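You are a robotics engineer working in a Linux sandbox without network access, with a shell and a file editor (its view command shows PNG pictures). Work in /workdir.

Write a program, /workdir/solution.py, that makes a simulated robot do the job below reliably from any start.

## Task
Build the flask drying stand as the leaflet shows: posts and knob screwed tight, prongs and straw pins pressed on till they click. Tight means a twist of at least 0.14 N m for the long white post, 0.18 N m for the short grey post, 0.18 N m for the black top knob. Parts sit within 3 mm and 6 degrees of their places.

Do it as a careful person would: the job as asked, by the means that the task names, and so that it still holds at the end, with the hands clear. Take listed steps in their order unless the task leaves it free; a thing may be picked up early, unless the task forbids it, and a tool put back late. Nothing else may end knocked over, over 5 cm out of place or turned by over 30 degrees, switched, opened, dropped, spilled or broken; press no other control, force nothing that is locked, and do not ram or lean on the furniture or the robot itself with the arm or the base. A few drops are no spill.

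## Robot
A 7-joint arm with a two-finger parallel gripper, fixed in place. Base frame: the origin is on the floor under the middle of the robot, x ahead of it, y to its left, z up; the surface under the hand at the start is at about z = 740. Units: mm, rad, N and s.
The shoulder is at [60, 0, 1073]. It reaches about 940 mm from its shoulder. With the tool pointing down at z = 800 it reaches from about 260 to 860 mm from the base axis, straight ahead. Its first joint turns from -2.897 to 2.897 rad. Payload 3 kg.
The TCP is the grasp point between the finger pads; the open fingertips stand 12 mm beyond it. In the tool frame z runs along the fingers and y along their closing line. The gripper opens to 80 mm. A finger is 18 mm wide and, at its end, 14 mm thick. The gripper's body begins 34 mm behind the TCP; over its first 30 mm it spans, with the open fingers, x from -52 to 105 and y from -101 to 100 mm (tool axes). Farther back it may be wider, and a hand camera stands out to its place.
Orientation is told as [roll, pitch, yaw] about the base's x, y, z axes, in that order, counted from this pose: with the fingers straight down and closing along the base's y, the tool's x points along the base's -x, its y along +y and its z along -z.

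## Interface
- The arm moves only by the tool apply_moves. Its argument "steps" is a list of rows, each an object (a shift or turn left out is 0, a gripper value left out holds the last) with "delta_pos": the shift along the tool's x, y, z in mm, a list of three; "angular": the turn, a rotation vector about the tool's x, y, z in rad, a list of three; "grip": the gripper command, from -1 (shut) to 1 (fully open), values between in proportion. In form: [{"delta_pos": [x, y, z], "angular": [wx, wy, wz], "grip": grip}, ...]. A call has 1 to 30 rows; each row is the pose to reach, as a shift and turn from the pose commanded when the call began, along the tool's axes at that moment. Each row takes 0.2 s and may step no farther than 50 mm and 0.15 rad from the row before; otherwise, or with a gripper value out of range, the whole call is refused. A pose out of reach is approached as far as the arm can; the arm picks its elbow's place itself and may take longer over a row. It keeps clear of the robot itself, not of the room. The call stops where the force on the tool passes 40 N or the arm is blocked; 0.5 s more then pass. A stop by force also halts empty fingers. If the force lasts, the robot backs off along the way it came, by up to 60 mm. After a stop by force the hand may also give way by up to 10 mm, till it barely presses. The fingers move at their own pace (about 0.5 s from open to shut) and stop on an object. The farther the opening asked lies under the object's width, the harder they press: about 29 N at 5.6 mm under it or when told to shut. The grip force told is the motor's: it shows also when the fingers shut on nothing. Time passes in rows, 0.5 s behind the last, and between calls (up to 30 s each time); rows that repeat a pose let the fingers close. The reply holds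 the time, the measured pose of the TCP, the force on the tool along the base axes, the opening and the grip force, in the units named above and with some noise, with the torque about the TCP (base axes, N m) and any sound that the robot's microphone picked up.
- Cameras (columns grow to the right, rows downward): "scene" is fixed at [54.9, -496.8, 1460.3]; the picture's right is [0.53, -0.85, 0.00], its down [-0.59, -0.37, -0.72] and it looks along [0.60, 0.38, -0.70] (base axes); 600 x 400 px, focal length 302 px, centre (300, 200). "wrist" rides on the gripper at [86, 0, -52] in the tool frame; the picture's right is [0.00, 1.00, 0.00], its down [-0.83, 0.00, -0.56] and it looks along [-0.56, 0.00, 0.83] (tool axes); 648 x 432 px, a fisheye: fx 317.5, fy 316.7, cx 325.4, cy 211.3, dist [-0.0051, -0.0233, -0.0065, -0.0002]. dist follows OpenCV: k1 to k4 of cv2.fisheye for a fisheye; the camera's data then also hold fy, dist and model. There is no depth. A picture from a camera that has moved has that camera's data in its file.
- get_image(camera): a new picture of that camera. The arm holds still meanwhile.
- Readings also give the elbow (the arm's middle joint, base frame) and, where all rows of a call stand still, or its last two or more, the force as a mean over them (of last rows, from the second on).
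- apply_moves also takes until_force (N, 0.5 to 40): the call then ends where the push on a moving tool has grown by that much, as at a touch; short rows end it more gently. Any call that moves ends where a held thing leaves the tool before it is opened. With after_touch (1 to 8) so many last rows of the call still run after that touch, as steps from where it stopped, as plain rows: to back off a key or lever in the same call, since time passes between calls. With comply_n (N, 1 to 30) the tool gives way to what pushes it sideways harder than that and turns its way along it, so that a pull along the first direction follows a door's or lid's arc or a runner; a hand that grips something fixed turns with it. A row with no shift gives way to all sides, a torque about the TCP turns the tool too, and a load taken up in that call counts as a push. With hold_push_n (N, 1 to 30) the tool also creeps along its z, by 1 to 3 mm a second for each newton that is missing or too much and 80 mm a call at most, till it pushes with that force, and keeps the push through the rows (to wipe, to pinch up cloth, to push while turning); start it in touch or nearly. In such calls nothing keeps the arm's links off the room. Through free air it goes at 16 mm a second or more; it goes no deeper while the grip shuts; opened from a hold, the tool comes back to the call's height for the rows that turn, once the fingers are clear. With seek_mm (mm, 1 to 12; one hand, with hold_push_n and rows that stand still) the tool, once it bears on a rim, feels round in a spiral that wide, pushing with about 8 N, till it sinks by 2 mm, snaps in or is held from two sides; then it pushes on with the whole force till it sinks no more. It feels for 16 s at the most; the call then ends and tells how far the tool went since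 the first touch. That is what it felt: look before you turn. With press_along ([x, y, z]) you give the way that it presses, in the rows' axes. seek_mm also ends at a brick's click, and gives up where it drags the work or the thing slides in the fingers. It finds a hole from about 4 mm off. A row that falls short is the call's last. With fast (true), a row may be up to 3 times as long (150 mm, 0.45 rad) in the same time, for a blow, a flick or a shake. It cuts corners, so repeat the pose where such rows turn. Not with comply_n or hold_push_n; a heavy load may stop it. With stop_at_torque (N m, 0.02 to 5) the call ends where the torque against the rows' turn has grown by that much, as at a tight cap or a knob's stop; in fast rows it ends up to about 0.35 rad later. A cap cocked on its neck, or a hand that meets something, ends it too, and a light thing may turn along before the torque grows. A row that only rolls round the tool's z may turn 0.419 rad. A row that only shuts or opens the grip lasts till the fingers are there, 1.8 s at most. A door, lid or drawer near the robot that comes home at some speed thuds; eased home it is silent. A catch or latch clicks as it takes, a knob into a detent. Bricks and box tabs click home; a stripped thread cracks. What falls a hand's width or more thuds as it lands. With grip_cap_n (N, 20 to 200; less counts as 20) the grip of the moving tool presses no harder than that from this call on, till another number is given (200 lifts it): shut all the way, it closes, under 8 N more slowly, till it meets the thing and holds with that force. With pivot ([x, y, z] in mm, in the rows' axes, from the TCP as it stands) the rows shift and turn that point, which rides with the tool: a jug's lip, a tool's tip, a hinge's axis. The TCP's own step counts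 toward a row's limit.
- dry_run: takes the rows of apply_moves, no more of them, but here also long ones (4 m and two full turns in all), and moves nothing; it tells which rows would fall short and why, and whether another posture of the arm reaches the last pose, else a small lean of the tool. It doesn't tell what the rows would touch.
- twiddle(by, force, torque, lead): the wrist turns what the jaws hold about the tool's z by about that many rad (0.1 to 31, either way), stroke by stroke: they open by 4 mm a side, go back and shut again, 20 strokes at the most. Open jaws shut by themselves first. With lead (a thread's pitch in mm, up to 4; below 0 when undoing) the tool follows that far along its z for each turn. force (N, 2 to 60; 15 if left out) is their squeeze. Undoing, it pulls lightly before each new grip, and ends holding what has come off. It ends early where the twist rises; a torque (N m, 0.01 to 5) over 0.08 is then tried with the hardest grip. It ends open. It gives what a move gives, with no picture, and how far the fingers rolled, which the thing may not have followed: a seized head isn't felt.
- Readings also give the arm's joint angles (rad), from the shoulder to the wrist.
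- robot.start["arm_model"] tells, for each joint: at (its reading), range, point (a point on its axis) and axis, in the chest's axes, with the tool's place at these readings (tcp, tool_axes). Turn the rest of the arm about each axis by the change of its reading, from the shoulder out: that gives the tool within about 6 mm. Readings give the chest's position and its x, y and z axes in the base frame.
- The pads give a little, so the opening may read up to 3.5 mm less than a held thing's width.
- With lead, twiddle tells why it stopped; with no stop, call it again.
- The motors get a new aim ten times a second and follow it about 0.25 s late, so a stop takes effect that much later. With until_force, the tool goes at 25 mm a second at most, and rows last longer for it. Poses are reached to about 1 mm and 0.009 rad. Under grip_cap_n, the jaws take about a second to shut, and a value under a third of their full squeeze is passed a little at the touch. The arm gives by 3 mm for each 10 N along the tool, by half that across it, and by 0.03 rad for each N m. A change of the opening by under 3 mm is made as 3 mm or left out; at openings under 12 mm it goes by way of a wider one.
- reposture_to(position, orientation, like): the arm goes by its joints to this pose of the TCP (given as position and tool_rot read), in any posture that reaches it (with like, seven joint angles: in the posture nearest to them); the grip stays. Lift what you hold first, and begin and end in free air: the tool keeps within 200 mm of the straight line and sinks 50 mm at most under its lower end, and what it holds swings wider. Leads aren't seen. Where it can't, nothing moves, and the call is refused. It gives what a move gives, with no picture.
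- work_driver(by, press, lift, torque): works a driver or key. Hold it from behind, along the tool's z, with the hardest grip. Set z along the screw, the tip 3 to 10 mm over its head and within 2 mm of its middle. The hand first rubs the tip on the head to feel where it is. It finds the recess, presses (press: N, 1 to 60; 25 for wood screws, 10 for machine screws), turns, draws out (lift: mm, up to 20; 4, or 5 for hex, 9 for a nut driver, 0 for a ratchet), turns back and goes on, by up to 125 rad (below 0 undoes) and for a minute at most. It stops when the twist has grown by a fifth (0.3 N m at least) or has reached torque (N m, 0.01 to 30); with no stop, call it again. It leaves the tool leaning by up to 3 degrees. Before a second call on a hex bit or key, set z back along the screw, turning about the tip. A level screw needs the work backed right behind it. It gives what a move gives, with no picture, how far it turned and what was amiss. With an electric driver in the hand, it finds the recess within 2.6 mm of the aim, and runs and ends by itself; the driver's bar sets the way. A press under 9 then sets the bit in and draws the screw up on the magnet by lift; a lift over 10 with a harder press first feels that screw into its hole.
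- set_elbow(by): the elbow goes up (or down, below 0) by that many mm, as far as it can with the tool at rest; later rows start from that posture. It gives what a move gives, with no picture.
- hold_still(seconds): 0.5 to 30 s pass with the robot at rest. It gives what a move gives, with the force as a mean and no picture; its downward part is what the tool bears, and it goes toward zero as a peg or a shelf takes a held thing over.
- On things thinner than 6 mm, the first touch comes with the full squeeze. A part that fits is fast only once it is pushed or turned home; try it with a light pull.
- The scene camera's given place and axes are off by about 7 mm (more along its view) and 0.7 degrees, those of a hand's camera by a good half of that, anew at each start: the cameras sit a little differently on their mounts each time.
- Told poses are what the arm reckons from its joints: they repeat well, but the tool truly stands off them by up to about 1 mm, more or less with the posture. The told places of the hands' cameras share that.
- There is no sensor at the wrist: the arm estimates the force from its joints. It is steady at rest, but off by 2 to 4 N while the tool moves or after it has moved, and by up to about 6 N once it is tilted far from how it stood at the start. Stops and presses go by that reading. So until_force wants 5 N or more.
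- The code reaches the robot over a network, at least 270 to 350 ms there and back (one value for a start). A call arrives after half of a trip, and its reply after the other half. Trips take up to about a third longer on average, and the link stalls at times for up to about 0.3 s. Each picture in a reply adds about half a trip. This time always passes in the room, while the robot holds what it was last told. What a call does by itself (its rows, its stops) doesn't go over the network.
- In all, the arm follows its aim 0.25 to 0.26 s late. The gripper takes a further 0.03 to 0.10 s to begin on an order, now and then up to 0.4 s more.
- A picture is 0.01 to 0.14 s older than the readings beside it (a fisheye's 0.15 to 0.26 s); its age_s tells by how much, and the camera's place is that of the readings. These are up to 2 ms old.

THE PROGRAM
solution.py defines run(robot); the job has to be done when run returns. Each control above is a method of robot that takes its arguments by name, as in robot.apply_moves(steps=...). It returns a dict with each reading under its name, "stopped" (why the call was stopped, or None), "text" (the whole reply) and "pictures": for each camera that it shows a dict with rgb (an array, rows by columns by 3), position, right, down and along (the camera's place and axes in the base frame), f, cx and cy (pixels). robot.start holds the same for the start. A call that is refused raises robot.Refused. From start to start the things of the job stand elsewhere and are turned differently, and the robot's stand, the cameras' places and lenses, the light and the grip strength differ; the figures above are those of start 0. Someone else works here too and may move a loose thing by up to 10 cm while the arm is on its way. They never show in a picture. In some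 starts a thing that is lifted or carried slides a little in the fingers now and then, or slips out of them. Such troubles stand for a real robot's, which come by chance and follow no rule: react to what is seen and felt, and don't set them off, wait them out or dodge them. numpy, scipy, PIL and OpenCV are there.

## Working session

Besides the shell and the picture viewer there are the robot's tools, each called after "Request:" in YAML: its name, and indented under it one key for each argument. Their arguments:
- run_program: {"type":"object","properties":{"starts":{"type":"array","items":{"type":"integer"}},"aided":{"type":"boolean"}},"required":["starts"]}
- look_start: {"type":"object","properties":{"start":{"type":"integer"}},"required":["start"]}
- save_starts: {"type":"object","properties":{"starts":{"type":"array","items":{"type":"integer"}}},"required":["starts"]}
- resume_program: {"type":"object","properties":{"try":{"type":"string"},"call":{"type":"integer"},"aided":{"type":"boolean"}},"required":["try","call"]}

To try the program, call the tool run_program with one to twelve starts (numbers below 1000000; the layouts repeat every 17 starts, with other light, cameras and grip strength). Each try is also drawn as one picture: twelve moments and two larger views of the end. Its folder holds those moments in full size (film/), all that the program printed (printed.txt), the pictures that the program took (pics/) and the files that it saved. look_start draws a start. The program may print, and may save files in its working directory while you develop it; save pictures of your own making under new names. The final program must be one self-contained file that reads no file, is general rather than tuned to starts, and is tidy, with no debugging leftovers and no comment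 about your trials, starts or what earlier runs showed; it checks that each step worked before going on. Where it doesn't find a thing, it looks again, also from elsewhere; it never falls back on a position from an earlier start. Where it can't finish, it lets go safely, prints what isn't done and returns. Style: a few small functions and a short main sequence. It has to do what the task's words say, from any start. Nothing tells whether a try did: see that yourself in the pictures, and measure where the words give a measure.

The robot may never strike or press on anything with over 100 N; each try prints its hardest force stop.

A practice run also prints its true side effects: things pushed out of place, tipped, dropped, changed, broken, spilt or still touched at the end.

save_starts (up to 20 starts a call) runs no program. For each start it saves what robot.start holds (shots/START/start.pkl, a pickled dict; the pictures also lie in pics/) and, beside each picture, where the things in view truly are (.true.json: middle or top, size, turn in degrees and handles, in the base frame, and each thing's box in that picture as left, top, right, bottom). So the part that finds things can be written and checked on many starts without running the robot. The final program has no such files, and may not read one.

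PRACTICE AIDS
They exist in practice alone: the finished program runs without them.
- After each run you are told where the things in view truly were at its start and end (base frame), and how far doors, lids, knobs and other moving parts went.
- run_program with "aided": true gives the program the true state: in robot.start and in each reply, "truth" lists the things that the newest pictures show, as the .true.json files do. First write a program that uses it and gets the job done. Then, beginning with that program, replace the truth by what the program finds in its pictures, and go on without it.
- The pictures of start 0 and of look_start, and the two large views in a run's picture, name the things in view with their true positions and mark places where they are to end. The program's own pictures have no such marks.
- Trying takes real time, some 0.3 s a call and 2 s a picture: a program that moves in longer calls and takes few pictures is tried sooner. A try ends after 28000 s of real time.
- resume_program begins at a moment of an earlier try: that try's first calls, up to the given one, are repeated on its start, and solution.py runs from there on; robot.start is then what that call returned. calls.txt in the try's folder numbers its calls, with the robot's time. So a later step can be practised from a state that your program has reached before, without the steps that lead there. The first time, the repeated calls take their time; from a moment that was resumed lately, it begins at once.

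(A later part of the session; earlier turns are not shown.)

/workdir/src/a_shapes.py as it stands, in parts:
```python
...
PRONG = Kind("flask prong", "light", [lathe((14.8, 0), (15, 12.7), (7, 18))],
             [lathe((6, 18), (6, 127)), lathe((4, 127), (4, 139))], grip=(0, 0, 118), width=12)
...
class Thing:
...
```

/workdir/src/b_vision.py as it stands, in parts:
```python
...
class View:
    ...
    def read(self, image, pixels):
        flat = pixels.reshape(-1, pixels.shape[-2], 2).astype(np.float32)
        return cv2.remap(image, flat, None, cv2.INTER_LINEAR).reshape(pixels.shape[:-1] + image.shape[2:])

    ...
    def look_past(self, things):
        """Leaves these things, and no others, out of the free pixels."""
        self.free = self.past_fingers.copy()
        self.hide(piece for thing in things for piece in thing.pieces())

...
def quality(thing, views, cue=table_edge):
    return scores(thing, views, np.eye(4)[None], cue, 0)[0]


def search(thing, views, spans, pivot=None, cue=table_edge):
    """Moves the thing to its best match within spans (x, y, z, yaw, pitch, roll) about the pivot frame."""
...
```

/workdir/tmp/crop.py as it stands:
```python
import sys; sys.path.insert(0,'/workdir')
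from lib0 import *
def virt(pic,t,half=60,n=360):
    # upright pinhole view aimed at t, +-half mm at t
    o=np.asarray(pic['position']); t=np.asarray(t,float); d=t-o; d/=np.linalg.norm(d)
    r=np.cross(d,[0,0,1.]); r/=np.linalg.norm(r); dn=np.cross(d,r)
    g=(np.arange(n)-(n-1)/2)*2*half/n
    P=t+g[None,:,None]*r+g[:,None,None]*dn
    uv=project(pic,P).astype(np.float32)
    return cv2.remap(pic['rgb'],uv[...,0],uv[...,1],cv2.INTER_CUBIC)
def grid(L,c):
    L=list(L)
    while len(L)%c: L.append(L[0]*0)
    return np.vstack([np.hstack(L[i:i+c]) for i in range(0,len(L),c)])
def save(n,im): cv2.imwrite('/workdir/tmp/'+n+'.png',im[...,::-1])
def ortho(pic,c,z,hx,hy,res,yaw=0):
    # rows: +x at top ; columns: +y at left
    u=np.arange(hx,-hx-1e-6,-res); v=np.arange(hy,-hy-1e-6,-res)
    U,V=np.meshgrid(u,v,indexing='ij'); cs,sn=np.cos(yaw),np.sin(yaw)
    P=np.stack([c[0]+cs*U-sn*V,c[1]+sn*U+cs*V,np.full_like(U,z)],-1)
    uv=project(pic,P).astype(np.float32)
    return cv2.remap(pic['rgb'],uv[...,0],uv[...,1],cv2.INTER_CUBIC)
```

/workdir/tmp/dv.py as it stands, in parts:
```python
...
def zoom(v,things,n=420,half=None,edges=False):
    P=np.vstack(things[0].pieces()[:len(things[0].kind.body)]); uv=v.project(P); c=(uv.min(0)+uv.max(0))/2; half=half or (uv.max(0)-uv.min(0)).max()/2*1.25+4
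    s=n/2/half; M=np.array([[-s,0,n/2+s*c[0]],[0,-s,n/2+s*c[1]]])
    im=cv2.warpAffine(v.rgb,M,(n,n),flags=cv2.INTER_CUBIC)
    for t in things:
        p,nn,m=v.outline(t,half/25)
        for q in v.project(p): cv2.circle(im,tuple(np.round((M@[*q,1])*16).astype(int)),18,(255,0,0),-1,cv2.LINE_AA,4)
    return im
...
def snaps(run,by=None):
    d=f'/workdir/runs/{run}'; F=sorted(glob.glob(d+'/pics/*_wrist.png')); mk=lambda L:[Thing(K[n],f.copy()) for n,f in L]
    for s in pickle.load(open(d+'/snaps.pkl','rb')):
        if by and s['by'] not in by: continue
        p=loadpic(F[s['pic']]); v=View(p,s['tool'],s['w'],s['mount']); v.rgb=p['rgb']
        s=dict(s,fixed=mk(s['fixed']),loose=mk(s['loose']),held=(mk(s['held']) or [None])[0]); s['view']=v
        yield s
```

Request:
run_program:
  starts: [1,2,3,4,7,8]

```text
start 1: the program ran to its end; ended at 1522 s after 847 calls; force stops 7, the hardest at 59 N; side effects: none; picture: runs/020_start1/film.png
truly, at the start (base frame, mm): white drip tray middle [453.0, 302.0, 750.0], turned 62.0 degrees; green prong tip middle [585.0, 50.0, 752.0], turned -109.0 degrees; green prong tip middle [615.0, 481.0, 752.0], turned -41.0 degrees; green prong tip middle [706.0, -247.0, 752.0], turned -160.0 degrees; green prong tip middle [806.0, -247.0, 752.0], turned -13.0 degrees; brush cup middle [607.0, 541.0, 776.0], turned 95.0 degrees; green lid dish middle [556.0, -157.0, 750.0], turned 163.0 degrees; seal hanger middle [739.0, -351.0, 750.0], turned 68.0 degrees; flask prong middle [894.0, 384.0, 809.0], turned 13.0 degrees; flask prong middle [481.0, 501.0, 809.0], turned -121.0 degrees; flask prong middle [586.0, -286.0, 809.0], turned -57.0 degrees; flask prong middle [710.0, -116.0, 809.0],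 turned 102.0 degrees; straw pin middle [801.0, 307.0, 790.0], turned -115.0 degrees; straw pin middle [676.0, 319.0, 790.0], turned -78.0 degrees; long white post middle [828.0, -354.0, 795.0], turned 80.0 degrees; short grey post middle [597.0, -15.0, 782.0], turned -132.0 degrees
truly, at the end (base frame, mm): white drip tray middle [684.0, 82.0, 758.0], turned -90.0 degrees; green prong tip middle [431.0, -92.0, 752.0], turned -128.0 degrees; green prong tip middle [615.0, 481.0, 752.0], turned -41.0 degrees; green prong tip middle [767.0, -164.0, 752.0], turned 178.0 degrees; green prong tip middle [771.0, -31.0, 918.0], turned 43.0 degrees; brush cup middle [676.0, 81.0, 814.0], turned -33.0 degrees; green lid dish middle [766.0, 81.0, 866.0], turned -173.0 degrees; seal hanger middle [754.0, 83.0, 938.0], turned -94.0 degrees; flask prong middle [680.0, 193.0, 848.0], turned -14.0 degrees; flask prong middle [681.0, -31.0, 848.0], turned -150.0 degrees; flask prong middle [770.0, 194.0, 848.0], turned -101.0 degrees; flask prong middle [771.0, -30.0, 848.0], turned -172.0 degrees; straw pin middle [667.0, 137.0, 828.0], turned -178.0 degrees; straw pin middle [668.0, 25.0, 828.0], turned -53.0 degrees; long white post middle [766.0, 82.0, 833.0], turned -39.0 degrees; short grey post middle [766.0, 82.0, 918.0], turned -156.0 degrees
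Trying again: the arm did not get through: out of its reach.
Trying again: the arm did not get through: stopped in row 18: the force on the tool passed its limit at 40 N (the readings are from after the stop); the commanded pose is now the measured one.
Trying again: the arm did not get through: stopped in row 16: the force on the tool passed its limit at 42 N (the readings are from after the stop); the commanded pose is now the measured one.
Trying again: the arm did not get through: out of its reach.
Trying again: the arm did not get through: stopped in row 22: the force on the tool passed its limit at 51 N (the readings are from after the stop); the commanded pose is now the measured one.
Trying again: the arm did not get through: stopped in row 14: the force on the tool passed its limit at 40 N (the readings are from after the stop); the commanded pose is now the measured one.
Trying again: the arm did not get through: out of its reach.
Trying again: the arm did not get through: stopped in row 21: the force on the tool passed its limit at 40 N (the readings are from after the stop); the commanded pose is now the measured one.
Trying again: the arm did not get through: stopped in row 15: the force on the tool passed its limit at 59 N (the readings are from after the stop); the commanded pose is now the measured one.
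Trying again: the arm did not get through: out of its reach.
Trying again: no flask prong is to be seen.
Trying again: no flask prong is to be seen.
Trying again: the arm did not get through: out of its reach.
Trying again: the prong tip slipped out of the fingers.
Trying again: the arm did not get through: stopped in row 2: the force on the tool passed its limit at 41 N (the readings are from after the stop); the commanded pose is now the measured one.
Trying again: the arm did not get through: out of its reach.
Stopped: the arm did not get through: out of its reach.
Not done: prong tip, prong tip, prong tip.

start 2: the program ran to its end; ended at 1795 s after 992 calls; force stops 9, the hardest at 54 N; side effects: none; picture: runs/020_start2/film.png
truly, at the start (base frame, mm): white drip tray middle [512.0, 319.0, 750.0], turned -81.0 degrees; green prong tip middle [499.0, 217.0, 752.0], turned -31.0 degrees; green prong tip middle [476.0, 514.0, 752.0], turned -85.0 degrees; green prong tip middle [738.0, -110.0, 752.0], turned 140.0 degrees; green prong tip middle [851.0, -205.0, 752.0], turned 14.0 degrees; brush cup middle [686.0, 497.0, 776.0], turned -89.0 degrees; green lid dish middle [510.0, -225.0, 750.0], turned -92.0 degrees; seal hanger middle [634.0, -302.0, 750.0], turned 114.0 degrees; flask prong middle [860.0, -26.0, 809.0], turned -15.0 degrees; flask prong middle [804.0, 308.0, 809.0], turned 61.0 degrees; flask prong middle [528.0, 147.0, 809.0], turned -61.0 degrees; flask prong middle [897.0, -277.0, 809.0], turned 29.0 degrees; straw pin middle [658.0, 273.0, 790.0], turned -103.0 degrees; straw pin middle [713.0, 308.0, 790.0], turned -63.0 degrees; long white post middle [600.0, -150.0, 795.0], turned 146.0 degrees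; short grey post middle [829.0, -391.0, 782.0], turned -36.0 degrees
truly, at the end (base frame, mm): white drip tray middle [684.0, 81.0, 758.0], turned -90.0 degrees; green prong tip middle [695.0, 341.0, 752.0], turned -108.0 degrees; green prong tip middle [476.0, 514.0, 752.0], turned -85.0 degrees; green prong tip middle [772.0, -30.0, 918.0], turned -173.0 degrees; brush cup middle [676.0, 81.0, 814.0], turned -129.0 degrees; green lid dish middle [766.0, 81.0, 866.0], turned -59.0 degrees; seal hanger middle [771.0, 92.0, 938.0], turned 152.0 degrees; flask prong middle [772.0, -31.0, 848.0], turned 64.0 degrees; flask prong middle [770.0, 193.0, 848.0], turned -17.0 degrees; flask prong middle [680.0, 193.0, 848.0], turned -88.0 degrees; flask prong middle [682.0, -31.0, 848.0], turned -27.0 degrees; straw pin middle [668.0, 25.0, 828.0], turned -79.0 degrees; straw pin middle [667.0, 137.0, 828.0], turned -122.0 degrees; long white post middle [766.0, 81.0, 833.0], turned 169.0 degrees; short grey post middle [766.0, 81.0, 918.0], turned -175.0 degrees; black top knob middle [766.0, 81.0, 959.0], turned 11.0 degrees
rm did not get through: out of its reach.
Trying again: the arm did not get through: stopped in row 16: the force on the tool passed its limit at 40 N (the readings are from after the stop); the commanded pose is now the measured one.
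Trying again: the arm did not get through: stopped in row 16: the force on the tool passed its limit at 41 N (the readings are from after the stop); the commanded pose is now the measured one.
Trying again: the arm did not get through: out of its reach.
Trying again: no straw pin is to be seen.
Trying again: no straw pin is to be seen.
Trying again: the arm did not get through: out of its reach.
Trying again: the arm did not get through: stopped in row 13: the force on the tool passed its limit at 40 N (the readings are from after the stop); the commanded pose is now the measured one.
Trying again: the arm did not get through: stopped in row 15: the force on the tool passed its limit at 54 N (the readings are from after the stop); the commanded pose is now the measured one.
Trying again: the arm did not get through: out of its reach.
Trying again: the arm did not get through: stopped in row 22: the force on the tool passed its limit at 41 N (the readings are from after the stop); the commanded pose is now the measured one.
Trying again: the arm did not get through: stopped in row 14: the force on the tool passed its limit at 40 N (the readings are from after the stop); the commanded pose is now the measured one.
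Trying again: the arm did not get through: out of its reach.
Trying again: the arm did not get through: stopped in row 22: the force on the tool passed its limit at 54 N (the readings are from after the stop); the commanded pose is now the measured one.
Trying again: the arm did not get through: stopped in row 14: the force on the tool passed its limit at 40 N (the readings are from after the stop); the commanded pose is now the measured one.
Trying again: the arm did not get through: out of its reach.
Trying again: no flask prong is to be seen.
Trying again: no flask prong is to be seen.
Trying again: the arm did not get through: out of its reach.
Trying again: the arm did not get through: stopped in row 2: the force on the tool passed its limit at 41 N (the readings are from after the stop); the commanded pose is now the measured one.
Trying again: the arm did not get through: out of its reach.
Trying again: the arm did not get through: out of its reach.
Stopped: the arm did not get through: out of its reach.
CRASH

start 3: the program ran to its end; ended at 1219 s after 601 calls; force stops 3, the hardest at 42 N; side effects: none; picture: runs/020_start3/film.png
truly, at the start (base frame, mm): white drip tray middle [405.0, 295.0, 750.0], turned -160.0 degrees; green prong tip middle [675.0, 394.0, 752.0], turned -154.0 degrees; green prong tip middle [851.0, 114.0, 752.0], turned -88.0 degrees; green prong tip middle [671.0, -416.0, 752.0], turned -147.0 degrees; green prong tip middle [536.0, -224.0, 752.0], turned 88.0 degrees; brush cup middle [823.0, 305.0, 776.0], turned -51.0 degrees; green lid dish middle [499.0, -88.0, 750.0], turned 103.0 degrees; seal hanger middle [754.0, -335.0, 750.0], turned -108.0 degrees; flask prong middle [656.0, 259.0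, 809.0], turned 161.0 degrees; flask prong middle [634.0, 468.0, 809.0], turned -152.0 degrees; flask prong middle [732.0, -223.0, 809.0], turned 166.0 degrees; flask prong middle [616.0, -360.0, 809.0], turned 94.0 degrees; straw pin middle [856.0, 59.0, 790.0], turned -89.0 degrees; straw pin middle [762.0, 257.0, 790.0], turned -87.0 degrees; long white post middle [884.0, -311.0, 795.0], turned 157.0 degrees; short grey post middle [591.0, -174.0, 782.0], turned -67.0 degrees
truly, at the end (base frame, mm): white drip tray middle [684.0, -18.0, 758.0], turned -90.0 degrees; green prong tip middle [675.0, 394.0, 752.0], turned -154.0 degrees; green prong tip middle [504.0, 147.0, 752.0], turned -56.0 degrees; green prong tip middle [671.0, -416.0, 752.0], turned -147.0 degrees; green prong tip middle [536.0, -224.0, 752.0], turned 88.0 degrees; brush cup middle [676.0, -19.0, 814.0], turned -115.0 degrees; green lid dish middle [766.0, -18.0, 866.0], turned 102.0 degrees; seal hanger middle [772.0, -8.0, 938.0], turned 148.0 degrees; flask prong middle [770.0, 93.0, 848.0], turned -166.0 degrees; flask prong middle [634.0, 468.0, 809.0], turned -152.0 degrees; flask prong middle [772.0, -131.0, 848.0], turned -106.0 degrees; flask prong middle [817.0, 171.0, 751.0], turned -112.0 degrees; straw pin middle [668.0, 37.0, 828.0], turned -141.0 degrees; straw pin middle [669.0, -76.0, 828.0], turned -62.0 degrees; long white post middle [766.0, -19.0, 833.0], turned 98.0 degrees; short grey post middle [766.0, -19.0, 918.0], turned -86.0 degrees
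Trying again: the drip tray slid in the fingers.
Trying again: the arm did not get through: out of its reach.
Trying again: no straw pin is to be seen.
Trying again: no straw pin is to be seen.
Trying again: the arm did not get through: out of its reach.
Trying again: the arm did not get through: stopped in row 17: the force on the tool passed its limit at 40 N (the readings are from after the stop); the commanded pose is now the measured one.
Trying again: the arm did not get through: stopped in row 16: the force on the tool passed its limit at 42 N (the readings are from after the stop); the commanded pose is now the measured one.
Trying again: the arm did not get through: out of its reach.
Trying again: the arm did not get through: stopped in row 2: the force on the tool passed its limit at 42 N (the readings are from after the stop); the commanded pose is now the measured one.
Stopped: the flask prong slipped out of the fingers.
Not done: flask prong, flask prong, prong tip, prong tip, prong tip, prong tip.

start 4: the program ran to its end; ended at 1750 s after 927 calls; force stops 9, the hardest at 73 N; side effects: ds tip is still touched; picture: runs/020_start4/film.png
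truly, at the start (base frame, mm): white drip tray middle [512.0, 102.0, 750.0], turned 118.0 degrees; green prong tip middle [718.0, 263.0, 752.0], turned -140.0 degrees; green prong tip middle [652.0, 280.0, 752.0], turned -82.0 degrees; green prong tip middle [762.0, -231.0, 752.0], turned -114.0 degrees; green prong tip middle [506.0, -143.0, 752.0], turned 90.0 degrees; brush cup middle [703.0, 373.0, 776.0], turned 17.0 degrees; green lid dish middle [359.0, -363.0, 750.0], turned 134.0 degrees; seal hanger middle [580.0, -377.0, 750.0], turned 30.0 degrees; flask prong middle [564.0, -39.0, 809.0], turned -3.0 degrees; flask prong middle [797.0, 275.0, 809.0], turned -78.0 degrees; flask prong middle [643.0, -233.0, 809.0], turned 159.0 degrees; flask prong middle [599.0, -147.0, 809.0], turned 89.0 degrees; straw pin middle [667.0, 232.0, 790.0], turned -85.0 degrees; straw pin middle [727.0, 208.0, 790.0], turned -101.0 degrees; long white post middle [561.0, -284.0, 795.0], turned -126.0 degrees; short grey post middle [356.0, -164.0, 782.0], turned -34.0 degrees
truly, at the end (base frame, mm): white drip tray middle [684.0, -21.0, 758.0], turned -90.0 degrees; green prong tip middle [771.0, 92.0, 918.0], turned -106.0 degrees; green prong tip middle [519.0, 0.0, 1079.0], turned 152.0 degrees; green prong tip middle [771.0, -132.0, 918.0], turned -85.0 degrees; green prong tip middle [717.0, -286.0, 752.0], turned -108.0 degrees; brush cup middle [676.0, -20.0, 814.0], turned -14.0 degrees; green lid dish middle [766.0, -20.0, 866.0], turned 172.0 degrees; seal hanger middle [771.0, -31.0, 938.0], turned 28.0 degrees; flask prong middle [680.0, -132.0, 848.0], turned 31.0 degrees; flask prong middle [771.0, 92.0, 848.0], turned -42.0 degrees; flask prong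 middle [770.0, -132.0, 848.0], turned -110.0 degrees; flask prong middle [681.0, 92.0, 848.0], turned 80.0 degrees; straw pin middle [668.0, 36.0, 828.0], turned -151.0 degrees; straw pin middle [668.0, -76.0, 828.0], turned -75.0 degrees; long white post middle [766.0, -20.0, 833.0], turned -138.0 degrees; short grey post middle [766.0, -20.0, 918.0], turned -31.0 degrees
Trying again: the arm did not get through: out of its reach.
Trying again: the arm did not get through: stopped in row 18: the force on the tool passed its limit at 40 N (the readings are from after the stop); the commanded pose is now the measured one.
Trying again: the arm did not get through: stopped in row 15: the force on the tool passed its limit at 40 N (the readings are from after the stop); the commanded pose is now the measured one.
Trying again: the arm did not get through: out of its reach.
Trying again: the arm did not get through: stopped in row 2: the force on the tool passed its limit at 73 N (the readings are from after the stop); the commanded pose is now the measured one.
Trying again: the arm did not get through: stopped in row 17: the force on the tool passed its limit at 40 N (the readings are from after the stop); the commanded pose is now the measured one.
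Trying again: the arm did not get through: out of its reach.
Trying again: the arm did not get through: stopped in row 20: the force on the tool passed its limit at 40 N (the readings are from after the stop); the commanded pose is now the measured one.
Trying again: the arm did not get through: stopped in row 14: the force on the tool passed its limit at 40 N (the readings are from after the stop); the commanded pose is now the measured one.
Trying again: the arm did not get through: out of its reach.
Trying again: no flask prong is to be seen.
Trying again: no flask prong is to be seen.
Trying again: the arm did not get through: out of its reach.
Trying again: the arm did not get through: stopped in row 2: the force on the tool passed its limit at 41 N (the readings are from after the stop); the commanded pose is now the measured one.
Trying again: the arm did not get through: stopped in row 2: the force on the tool passed its limit at 41 N (the readings are from after the stop); the commanded pose is now the measured one.
Trying again: the arm did not get through: out of its reach.
Trying again: the arm did not get through: stopped in row 2: the force on the tool passed its limit at 40 N (the readings are from after the stop); the commanded pose is now the measured one.
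Trying again: the arm did not get through: out of its reach.
Stopped: the arm did not get through: out of its reach.
Not done: prong tip, prong tip.

start 7: the program ran to its end; ended at 937 s after 401 calls; force stops 0; side effects: none; picture: runs/020_start7/film.png
truly, at the start (base frame, mm): white drip tray middle [409.0, 186.0, 750.0], turned -19.0 degrees; green prong tip middle [626.0, 291.0, 752.0], turned -43.0 degrees; green prong tip middle [799.0, 182.0, 752.0], turned 20.0 degrees; green prong tip middle [480.0, -223.0, 752.0], turned -38.0 degrees; green prong tip middle [538.0, -144.0, 752.0], turned 36.0 degrees; brush cup middle [814.0, 271.0, 776.0], turned 39.0 degrees; green lid dish middle [538.0, -25.0, 750.0], turned -66.0 degrees; seal hanger middle [564.0, -376.0, 750.0], turned 162.0 degrees; flask prong middle [700.0, 241.0, 809.0], turned 111.0 degrees; flask prong middle [941.0, 190.0, 809.0], turned 103.0 degrees; flask prong middle [808.0, -438.0, 809.0], turned 22.0 degrees; flask prong middle [613.0, -511.0, 809.0], turned -173.0 degrees; straw pin middle [666.0, 125.0, 790.0], turned -111.0 degrees; straw pin middle [589.0, 94.0, 790.0], turned -97.0 degrees; long white post middle [413.0, -432.0, 795.0], turned -101.0 degrees; short grey post middle [747.0, -314.0, 782.0], turned 53.0 degrees
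truly, at the end (base frame, mm): white drip tray middle [684.0, -120.0, 758.0], turned -90.0 degrees; green prong tip middle [626.0, 291.0, 752.0], turned -43.0 degrees; green prong tip middle [799.0, 182.0, 752.0], turned 20.0 degrees; green prong tip middle [480.0, -223.0, 752.0], turned -38.0 degrees; green prong tip middle [504.0, 52.0, 752.0], turned 50.0 degrees; brush cup middle [814.0, 271.0, 776.0], turned 39.0 degrees; green lid dish middle [765.0, -120.0, 866.0], turned -84.0 degrees; seal hanger middle [770.0, -110.0, 938.0], turned 151.0 degrees; flask prong middle [700.0, 241.0, 809.0], turned 111.0 degrees; flask prong middle [941.0, 190.0, 809.0], turned 103.0 degrees; flask prong middle [808.0, -438.0, 809.0], turned 22.0 degrees; flask prong middle [613.0, -511.0, 809.0], turned -173.0 degrees; straw pin middle [666.0, 125.0, 790.0], turned -111.0 degrees; straw pin middle [589.0, 94.0, 790.0], turned -97.0 degrees; long white post middle [765.0, -120.0, 833.0], turned -60.0 degrees; short grey post middle [765.0, -120.0, 918.0], turned 91.0 degrees
Trying again: the seal hanger slid in the fingers.
Trying again: the seal hanger slipped out of the fingers.
Trying again: the top knob cannot be reached.
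Trying again: the top knob cannot be reached.
Trying again: the top knob cannot be reached.
Stopped: the top knob could not be fitted.
Not done: top knob, brush cup, straw pin, straw pin, flask prong, flask prong, flask prong, flask prong, prong tip, prong tip, prong tip, prong tip.

start 8: the program ran to its end; ended at 1353 s after 728 calls; force stops 5, the hardest at 45 N; side effects: ds prong is still touched; picture: runs/020_start8/film.png
truly, at the start (base frame, mm): white drip tray middle [432.0, 141.0, 750.0], turned 68.0 degrees; green prong tip middle [693.0, 272.0, 752.0], turned 66.0 degrees; green prong tip middle [593.0, 458.0, 752.0], turned -8.0 degrees; green prong tip middle [554.0, -6.0, 752.0], turned -79.0 degrees; green prong tip middle [442.0, -45.0, 752.0], turned -87.0 degrees; brush cup middle [594.0, 363.0, 776.0], turned -86.0 degrees; green lid dish middle [555.0, -145.0, 750.0], turned -90.0 degrees; seal hanger middle [812.0, -328.0, 750.0], turned 69.0 degrees; flask prong middle [915.0, 308.0, 809.0], turned 107.0 degrees; flask prong middle [843.0, 336.0, 809.0], turned 1.0 degrees; flask prong middle [748.0, -202.0, 809.0], turned -92.0 degrees; flask prong middle [467.0, -183.0, 809.0], turned -64.0 degrees; straw pin middle [591.0, 254.0, 790.0], turned -97.0 degrees; straw pin middle [622.0, 301.0, 790.0], turned -95.0 degrees; long white post middle [524.0, -320.0, 795.0], turned -111.0 degrees; short grey post middle [716.0, -409.0, 782.0], turned -30.0 degrees
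truly, at the end (base frame, mm): white drip tray middle [684.0, 79.0, 758.0], turned -90.0 degrees; green prong tip middle [693.0, 272.0, 752.0], turned 66.0 degrees; green prong tip middle [593.0, 458.0, 752.0], turned -8.0 degrees; green prong tip middle [554.0, -6.0, 752.0], turned -79.0 degrees; green prong tip middle [442.0, -45.0, 752.0], turned -87.0 degrees; brush cup middle [676.0, 80.0, 814.0], turned -63.0 degrees; green lid dish middle [765.0, 80.0, 866.0], turned -67.0 degrees; seal hanger middle [753.0, 80.0, 938.0], turned -91.0 degrees; flask prong middle [497.0, -2.0, 1013.0], turned 105.0 degrees; flask prong middle [770.0, 192.0, 848.0], turned -127.0 degrees; flask prong middle [770.0, -32.0, 848.0], turned 2.0 degrees; flask prong middle [680.0, -32.0, 848.0], turned -28.0 degrees; straw pin middle [667.0, 24.0, 828.0], turned -82.0 degrees; straw pin middle [667.0, 136.0, 828.0], turned -172.0 degrees; long white post middle [765.0, 80.0, 833.0], turned -70.0 degrees; short grey post middle [765.0, 80.0, 918.0], turned -13.0 degrees
Trying again: the top knob slid in the fingers.
Trying again: the top knob slid in the fingers.
Trying again: the arm did not get through: out of its reach.
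Trying again: the arm did not get through: stopped in row 19: the force on the tool passed its limit at 40 N (the readings are from after the stop); the commanded pose is now the measured one.
Trying again: the arm did not get through: stopped in row 16: the force on the tool passed its limit at 40 N (the readings are from after the stop); the commanded pose is now the measured one.
Trying again: the flask prong slid in the fingers.
Trying again: the arm did not get through: out of its reach.
Trying again: the arm did not get through: stopped in row 22: the force on the tool passed its limit at 45 N (the readings are from after the stop); the commanded pose is now the measured one.
Trying again: the arm did not get through: out of its reach.
Trying again: the arm did not get through: stopped in row 22: the force on the tool passed its limit at 40 N (the readings are from after the stop); the commanded pose is now the measured one.
Trying again: the arm did not get through: stopped in row 15: the force on the tool passed its limit at 40 N (the readings are from after the stop); the commanded pose is now the measured one.
Trying again: the flask prong slid in the fingers.
Stopped: the arm did not get through: out of its reach.
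Not done: flask prong, prong tip, prong tip, prong tip, prong tip.
```

```bash
cd /workdir; tmp/before 020_start1 "out of its reach" 16; echo; tmp/lg 020_start1 "out of its reach" 10;  echo; tmp/before 020_start1 "passed its limit" 8
```

```text
[ 376 p 58 t 709.6] pic
[ 376 p 58 t 709.6] > see_held 
[ 376 p 58 t 709.6] < see_held True [ -1.87 -0.01 118.09]
[ 377 p 58 t 711.7] apply 3 [771.2 -30.7 913.8] [0.01 0.01 1.35] F [-1. 0. 0.] Tz 0.03 w 11.0 j [ 0.01 -0.01 0.98 -1.39] 
[ 378 p 59 t 711.7] pic
[ 378 p 59 t 711.7] > see_held 
[ 378 p 59 t 711.7] < see_held True [ -1.91 -0.21 118.09]
[ 379 p 59 t 713.5] apply 2 [771.2 -30.7 913.7] [0.01 0.01 1.35] F [-1. 0. 0.] Tz 0.03 w 11.0 j [ 0.01 -0.01 0.98 -1.39] 
[ 379 p 59 t 713.5] < line_up [771.11 -30.36 896.1 1.35 0.01] [ -1.91 -0.21 118.09]
[ 379 p 59 t 713.5] < base [725.68 82.3 740. ] 0.0078
[ 379 p 59 t 713.5] > engage 
[ 380 p 59 t 716.7] apply 12 {'until_force': 10} [771.9 -30.6 897.2] [0.01 0.01 1.35] F [-4. 0. 6.] Tz 0.07 w 11.0 j [ 0.01 -0.02 0.96 -1.39] 
[ 381 p 59 t 718.3] apply 4 {'hold_push_n': 16} [772.4 -30.5 897. ] [0. 0.01 1.35] F [-3. 0. 15.] Tz 0.07 w 11.0 j [ 0.01 -0.02 0.95 -1.39] 
[ 382 p 59 t 719.9] apply 4 {'hold_push_n': 22} [772.5 -30.6 896.2] [0. 0. 1.35] F [-7. 0. 22.] Tz 0.13 w 11.0 j [ 0.02 -0.02 0.94 -1.39] heard: snap
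[ 383 p 59 t 722.0] apply 1 [771.5 -30.4 896. ] [-0. 0. 1.36] F [-2. 0. -1.] Tz 0.08 w 30.0 j [ 0.02 -0.02 0.94 -1.39] 
[ 384 p 59 t 723.8] apply 5 [770.7 -30.2 927.5] [0.01 0. 1.36] F [-1. 0. 0.] Tz 0.08 w 30.0 j [ 0.02 -0.01 1. -1.39] 
[ 384 p 59 t 723.8] ! carry_out the arm did not get through: out of its reach
[ 384 p 59 t 723.8] > recover 

[ 384 p 59 t 723.8] ! carry_out the arm did not get through: out of its reach
[ 384 p 59 t 723.8] > recover 
[ 385 p 59 t 725.0] apply 1 [770.7 -30.2 927.5] [0.01 0. 1.36] F [-1. 0. -0.] Tz 0.08 w 47.9 j [ 0.02 -0.01 1. -1.39] 
[ 386 p 59 t 726.9] apply 5 [769.8 -30.2 972.7] [0.01 0. 1.36] F [-1. -0. -0.] Tz -0.03 w 47.9 j [ 0.03 -0.01 1.09 -1.39] 
[ 386 p 59 t 726.9] > take_stock 
[ 387 p 59 t 728.1] apply 1 [769.8 -30.3 972.8] [0.01 0. 1.36] F [-1. -0. -0.] Tz -0.03 w 80.2 j [ 0.02 -0.01 1.09 -1.39] 
[ 388 p 59 t 729.7] apply 4 [ 769.3 -31. 1060.1] [0.01 0. 1.36] F [-1. 1. 0.] Tz 0.04 w 80.2 j [ 0.03 -0.02 1.27 -1.39] 
[ 389 p 59 t 732.9] apply 12 [ 498.9 329.3 1082.2] [0. 0.3 0. ] F [-1. 1. -1.] Tz 0.12 w 80.2 j [0.17 0.15 1.43 0.55] 
[ 390 p 60 t 732.9] pic
[ 391 p 60 t 736.0] apply 9 [ 520.2 -0.9 1079.3] [0. 0.3 0. ] F [-1. 0. 1.] Tz 0.0 w 80.2 j [-0.12 -0.01 1.42 0. ] 
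[ 392 p 61 t 736.0] pic

[ 405 p 67 t 759.8] pic
[ 405 p 67 t 759.8] < target [ 586.7 -285.52 740. ] 0.0
[ 406 p 67 t 761.9] apply 4 [ 586.2 -284.6 870. ] [ 0. 0.01 -0.49] F [-1. 1. -0.] Tz 0.02 w 29.6 j [-0.4 0.28 0.7 -0.19] 
[ 407 p 67 t 763.3] apply 3 [ 587.1 -285.6 858.1] [ 0. 0.01 -0.49] F [-0. -0. 0.] Tz 0.07 w 29.6 j [-0.39 0.29 0.68 -0.2 ] 
[ 408 p 67 t 764.7] apply 1 [ 587.1 -285.6 858.1] [ 0. 0.01 -0.49] F [-0. -0. 0.] Tz 0.07 w 11.0 j [-0.39 0.29 0.68 -0.2 ] 
[ 409 p 67 t 766.1] apply 3 [ 586.7 -285.9 872.8] [ 0. 0.01 -0.49] F [-1. 1. 0.] Tz -0.07 w 11.0 j [-0.4 0.27 0.71 -0.19] 
[ 409 p 67 t 766.1] < fetch -0.91473924216675 [ -0.2 -0.12 118.1 ]
[ 409 p 67 t 766.1] > line_up 
[ 410 p 67 t 770.5] apply 19 [ 772.9 -29.7 1021.5] [ 0. 0.01 -0.91] F [-2. -0. -1.] Tz 0.04 w 11.0 j [-0.35 0.21 1.21 0.75] stopped in row 18: the force on the tool passed its limit at 40 N 
[ 410 p 67 t 770.5] ! line_up the arm did not get through: stopped in row 18: the force on the tool passed its limit at 40 N (the readings are from after the stop); the commanded pose is now
```

```bash
cd /workdir && grep -h -B1 "slid in\|slipped" runs/020_start*/log.txt | grep -v "carry_out\|fetch\|^--" | sed -E 's/ +/ /g' | cut -c1-150; cd tmp; cat > t12.py <<'EOF'
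from dv import *
import re
ims=[]
for run in sys.argv[1:]:
  L=open(f'/workdir/runs/{run}/log.txt').read().split('\n')
  pics=[int(re.search(r'p *(\d+)',l).group(1)) for l in L if 'see_held False' in l]
  for s in snaps(run,['line_up','set_aside']):
    if s['pic'] not in pics: continue
    v=s['view']; t=Thing(s['held'].kind,s['tool']@s['held'].frame); v.look_past([]); print(run,s['pic'],s['by'],t.kind.name,s['held'].at, round(quality(t,[v],any_edge),2))
    ims.append(zoom(v,[t],320,half=None if t.kind is not PRONG else 50))
save('a',tile(ims,4))
EOF
python t12.py 020_start{1,2,3,4,7,8}
```

```text
[ 789 p176 t1424.2] apply 15 [ 720. -197.9 961.1] [ 0.01 0.01 -0.42] F [-0. 1. 0.] Tz 0.0 w 0.0 j [-1.67 -1.22 1.5 0.69] stopped in row 8: the held th
[ 789 p176 t1424.2] ! line_up the prong tip slipped out of the fingers
[ 78 p 22 t 188.9] < see_held False [67.7 -0.07 16.8 ]
[ 78 p 22 t 188.9] ! line_up the drip tray slid in the fingers
[ 600 p126 t1215.6] apply 15 [ 743.8 244. 1005.6] [ 0. -0.01 0.35] F [ 1. -1. 3.] Tz 0.01 w 0.0 j [-0.23 0.15 1.18 -0.08] stopped in row 11: the held 
[ 600 p126 t1215.6] ! set_aside the flask prong slipped out of the fingers
[ 600 p126 t1215.6] ! recover the flask prong slipped out of the fingers
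[ 227 p 47 t 516.2] < see_held False [ 3.86 -0.92 20.07]
[ 227 p 47 t 516.2] ! line_up the seal hanger slid in the fingers
[ 274 p 62 t 637.0] apply 18 [ 604.2 -322.7 1010.7] [ 0. -0. -0.97] F [-2. 2. -1.] Tz 0.03 w 0.0 j [-0.59 0.23 1.03 0.29] stopped in row 9: the held t
[ 274 p 62 t 637.0] ! line_up the seal hanger slipped out of the fingers
[ 213 p 36 t 417.0] < see_held False [ 2.9 0.12 15.3 ]
[ 213 p 36 t 417.0] ! line_up the top knob slid in the fingers
[ 247 p 46 t 482.9] < see_held False [ 5.09 -0.17 15.01]
[ 247 p 46 t 482.9] ! line_up the top knob slid in the fingers
[ 510 p100 t 964.1] < see_held False [-32.6 0.75 113.74]
[ 510 p100 t 964.1] ! line_up the flask prong slid in the fingers
[ 723 p160 t1340.5] < see_held False [ 3.09 -2.68 117.83]
[ 723 p160 t1340.5] ! line_up the flask prong slid in the fingers
020_start2 66 set_aside straw pin [-0.38  0.   85.5 ] 0.06
020_start3 22 line_up drip tray [67.7  -0.07 16.8 ] 0.33
020_start3 23 set_aside drip tray [67.7  -0.07 16.8 ] 0.48
020_start3 108 set_aside flask prong [ -0.09   0.47 117.5 ] 0.48
020_start7 47 line_up seal hanger [ 0.28  0.08 20.1 ] 0.26
020_start7 48 set_aside seal hanger [ 3.86 -0.92 20.07] 0.53
020_start8 36 line_up top knob [-0.1   0.07 15.29] 0.49
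020_start8 46 line_up top knob [ 0.55  0.   15.  ] 0.41
020_start8 100 line_up flask prong [-35.83   0.56 112.74] 0.39
020_start8 160 line_up flask prong [ -0.49   0.47 117.8 ] 0.22
020_start8 161 set_aside flask prong [  3.09  -2.68 117.83] 0.57
```

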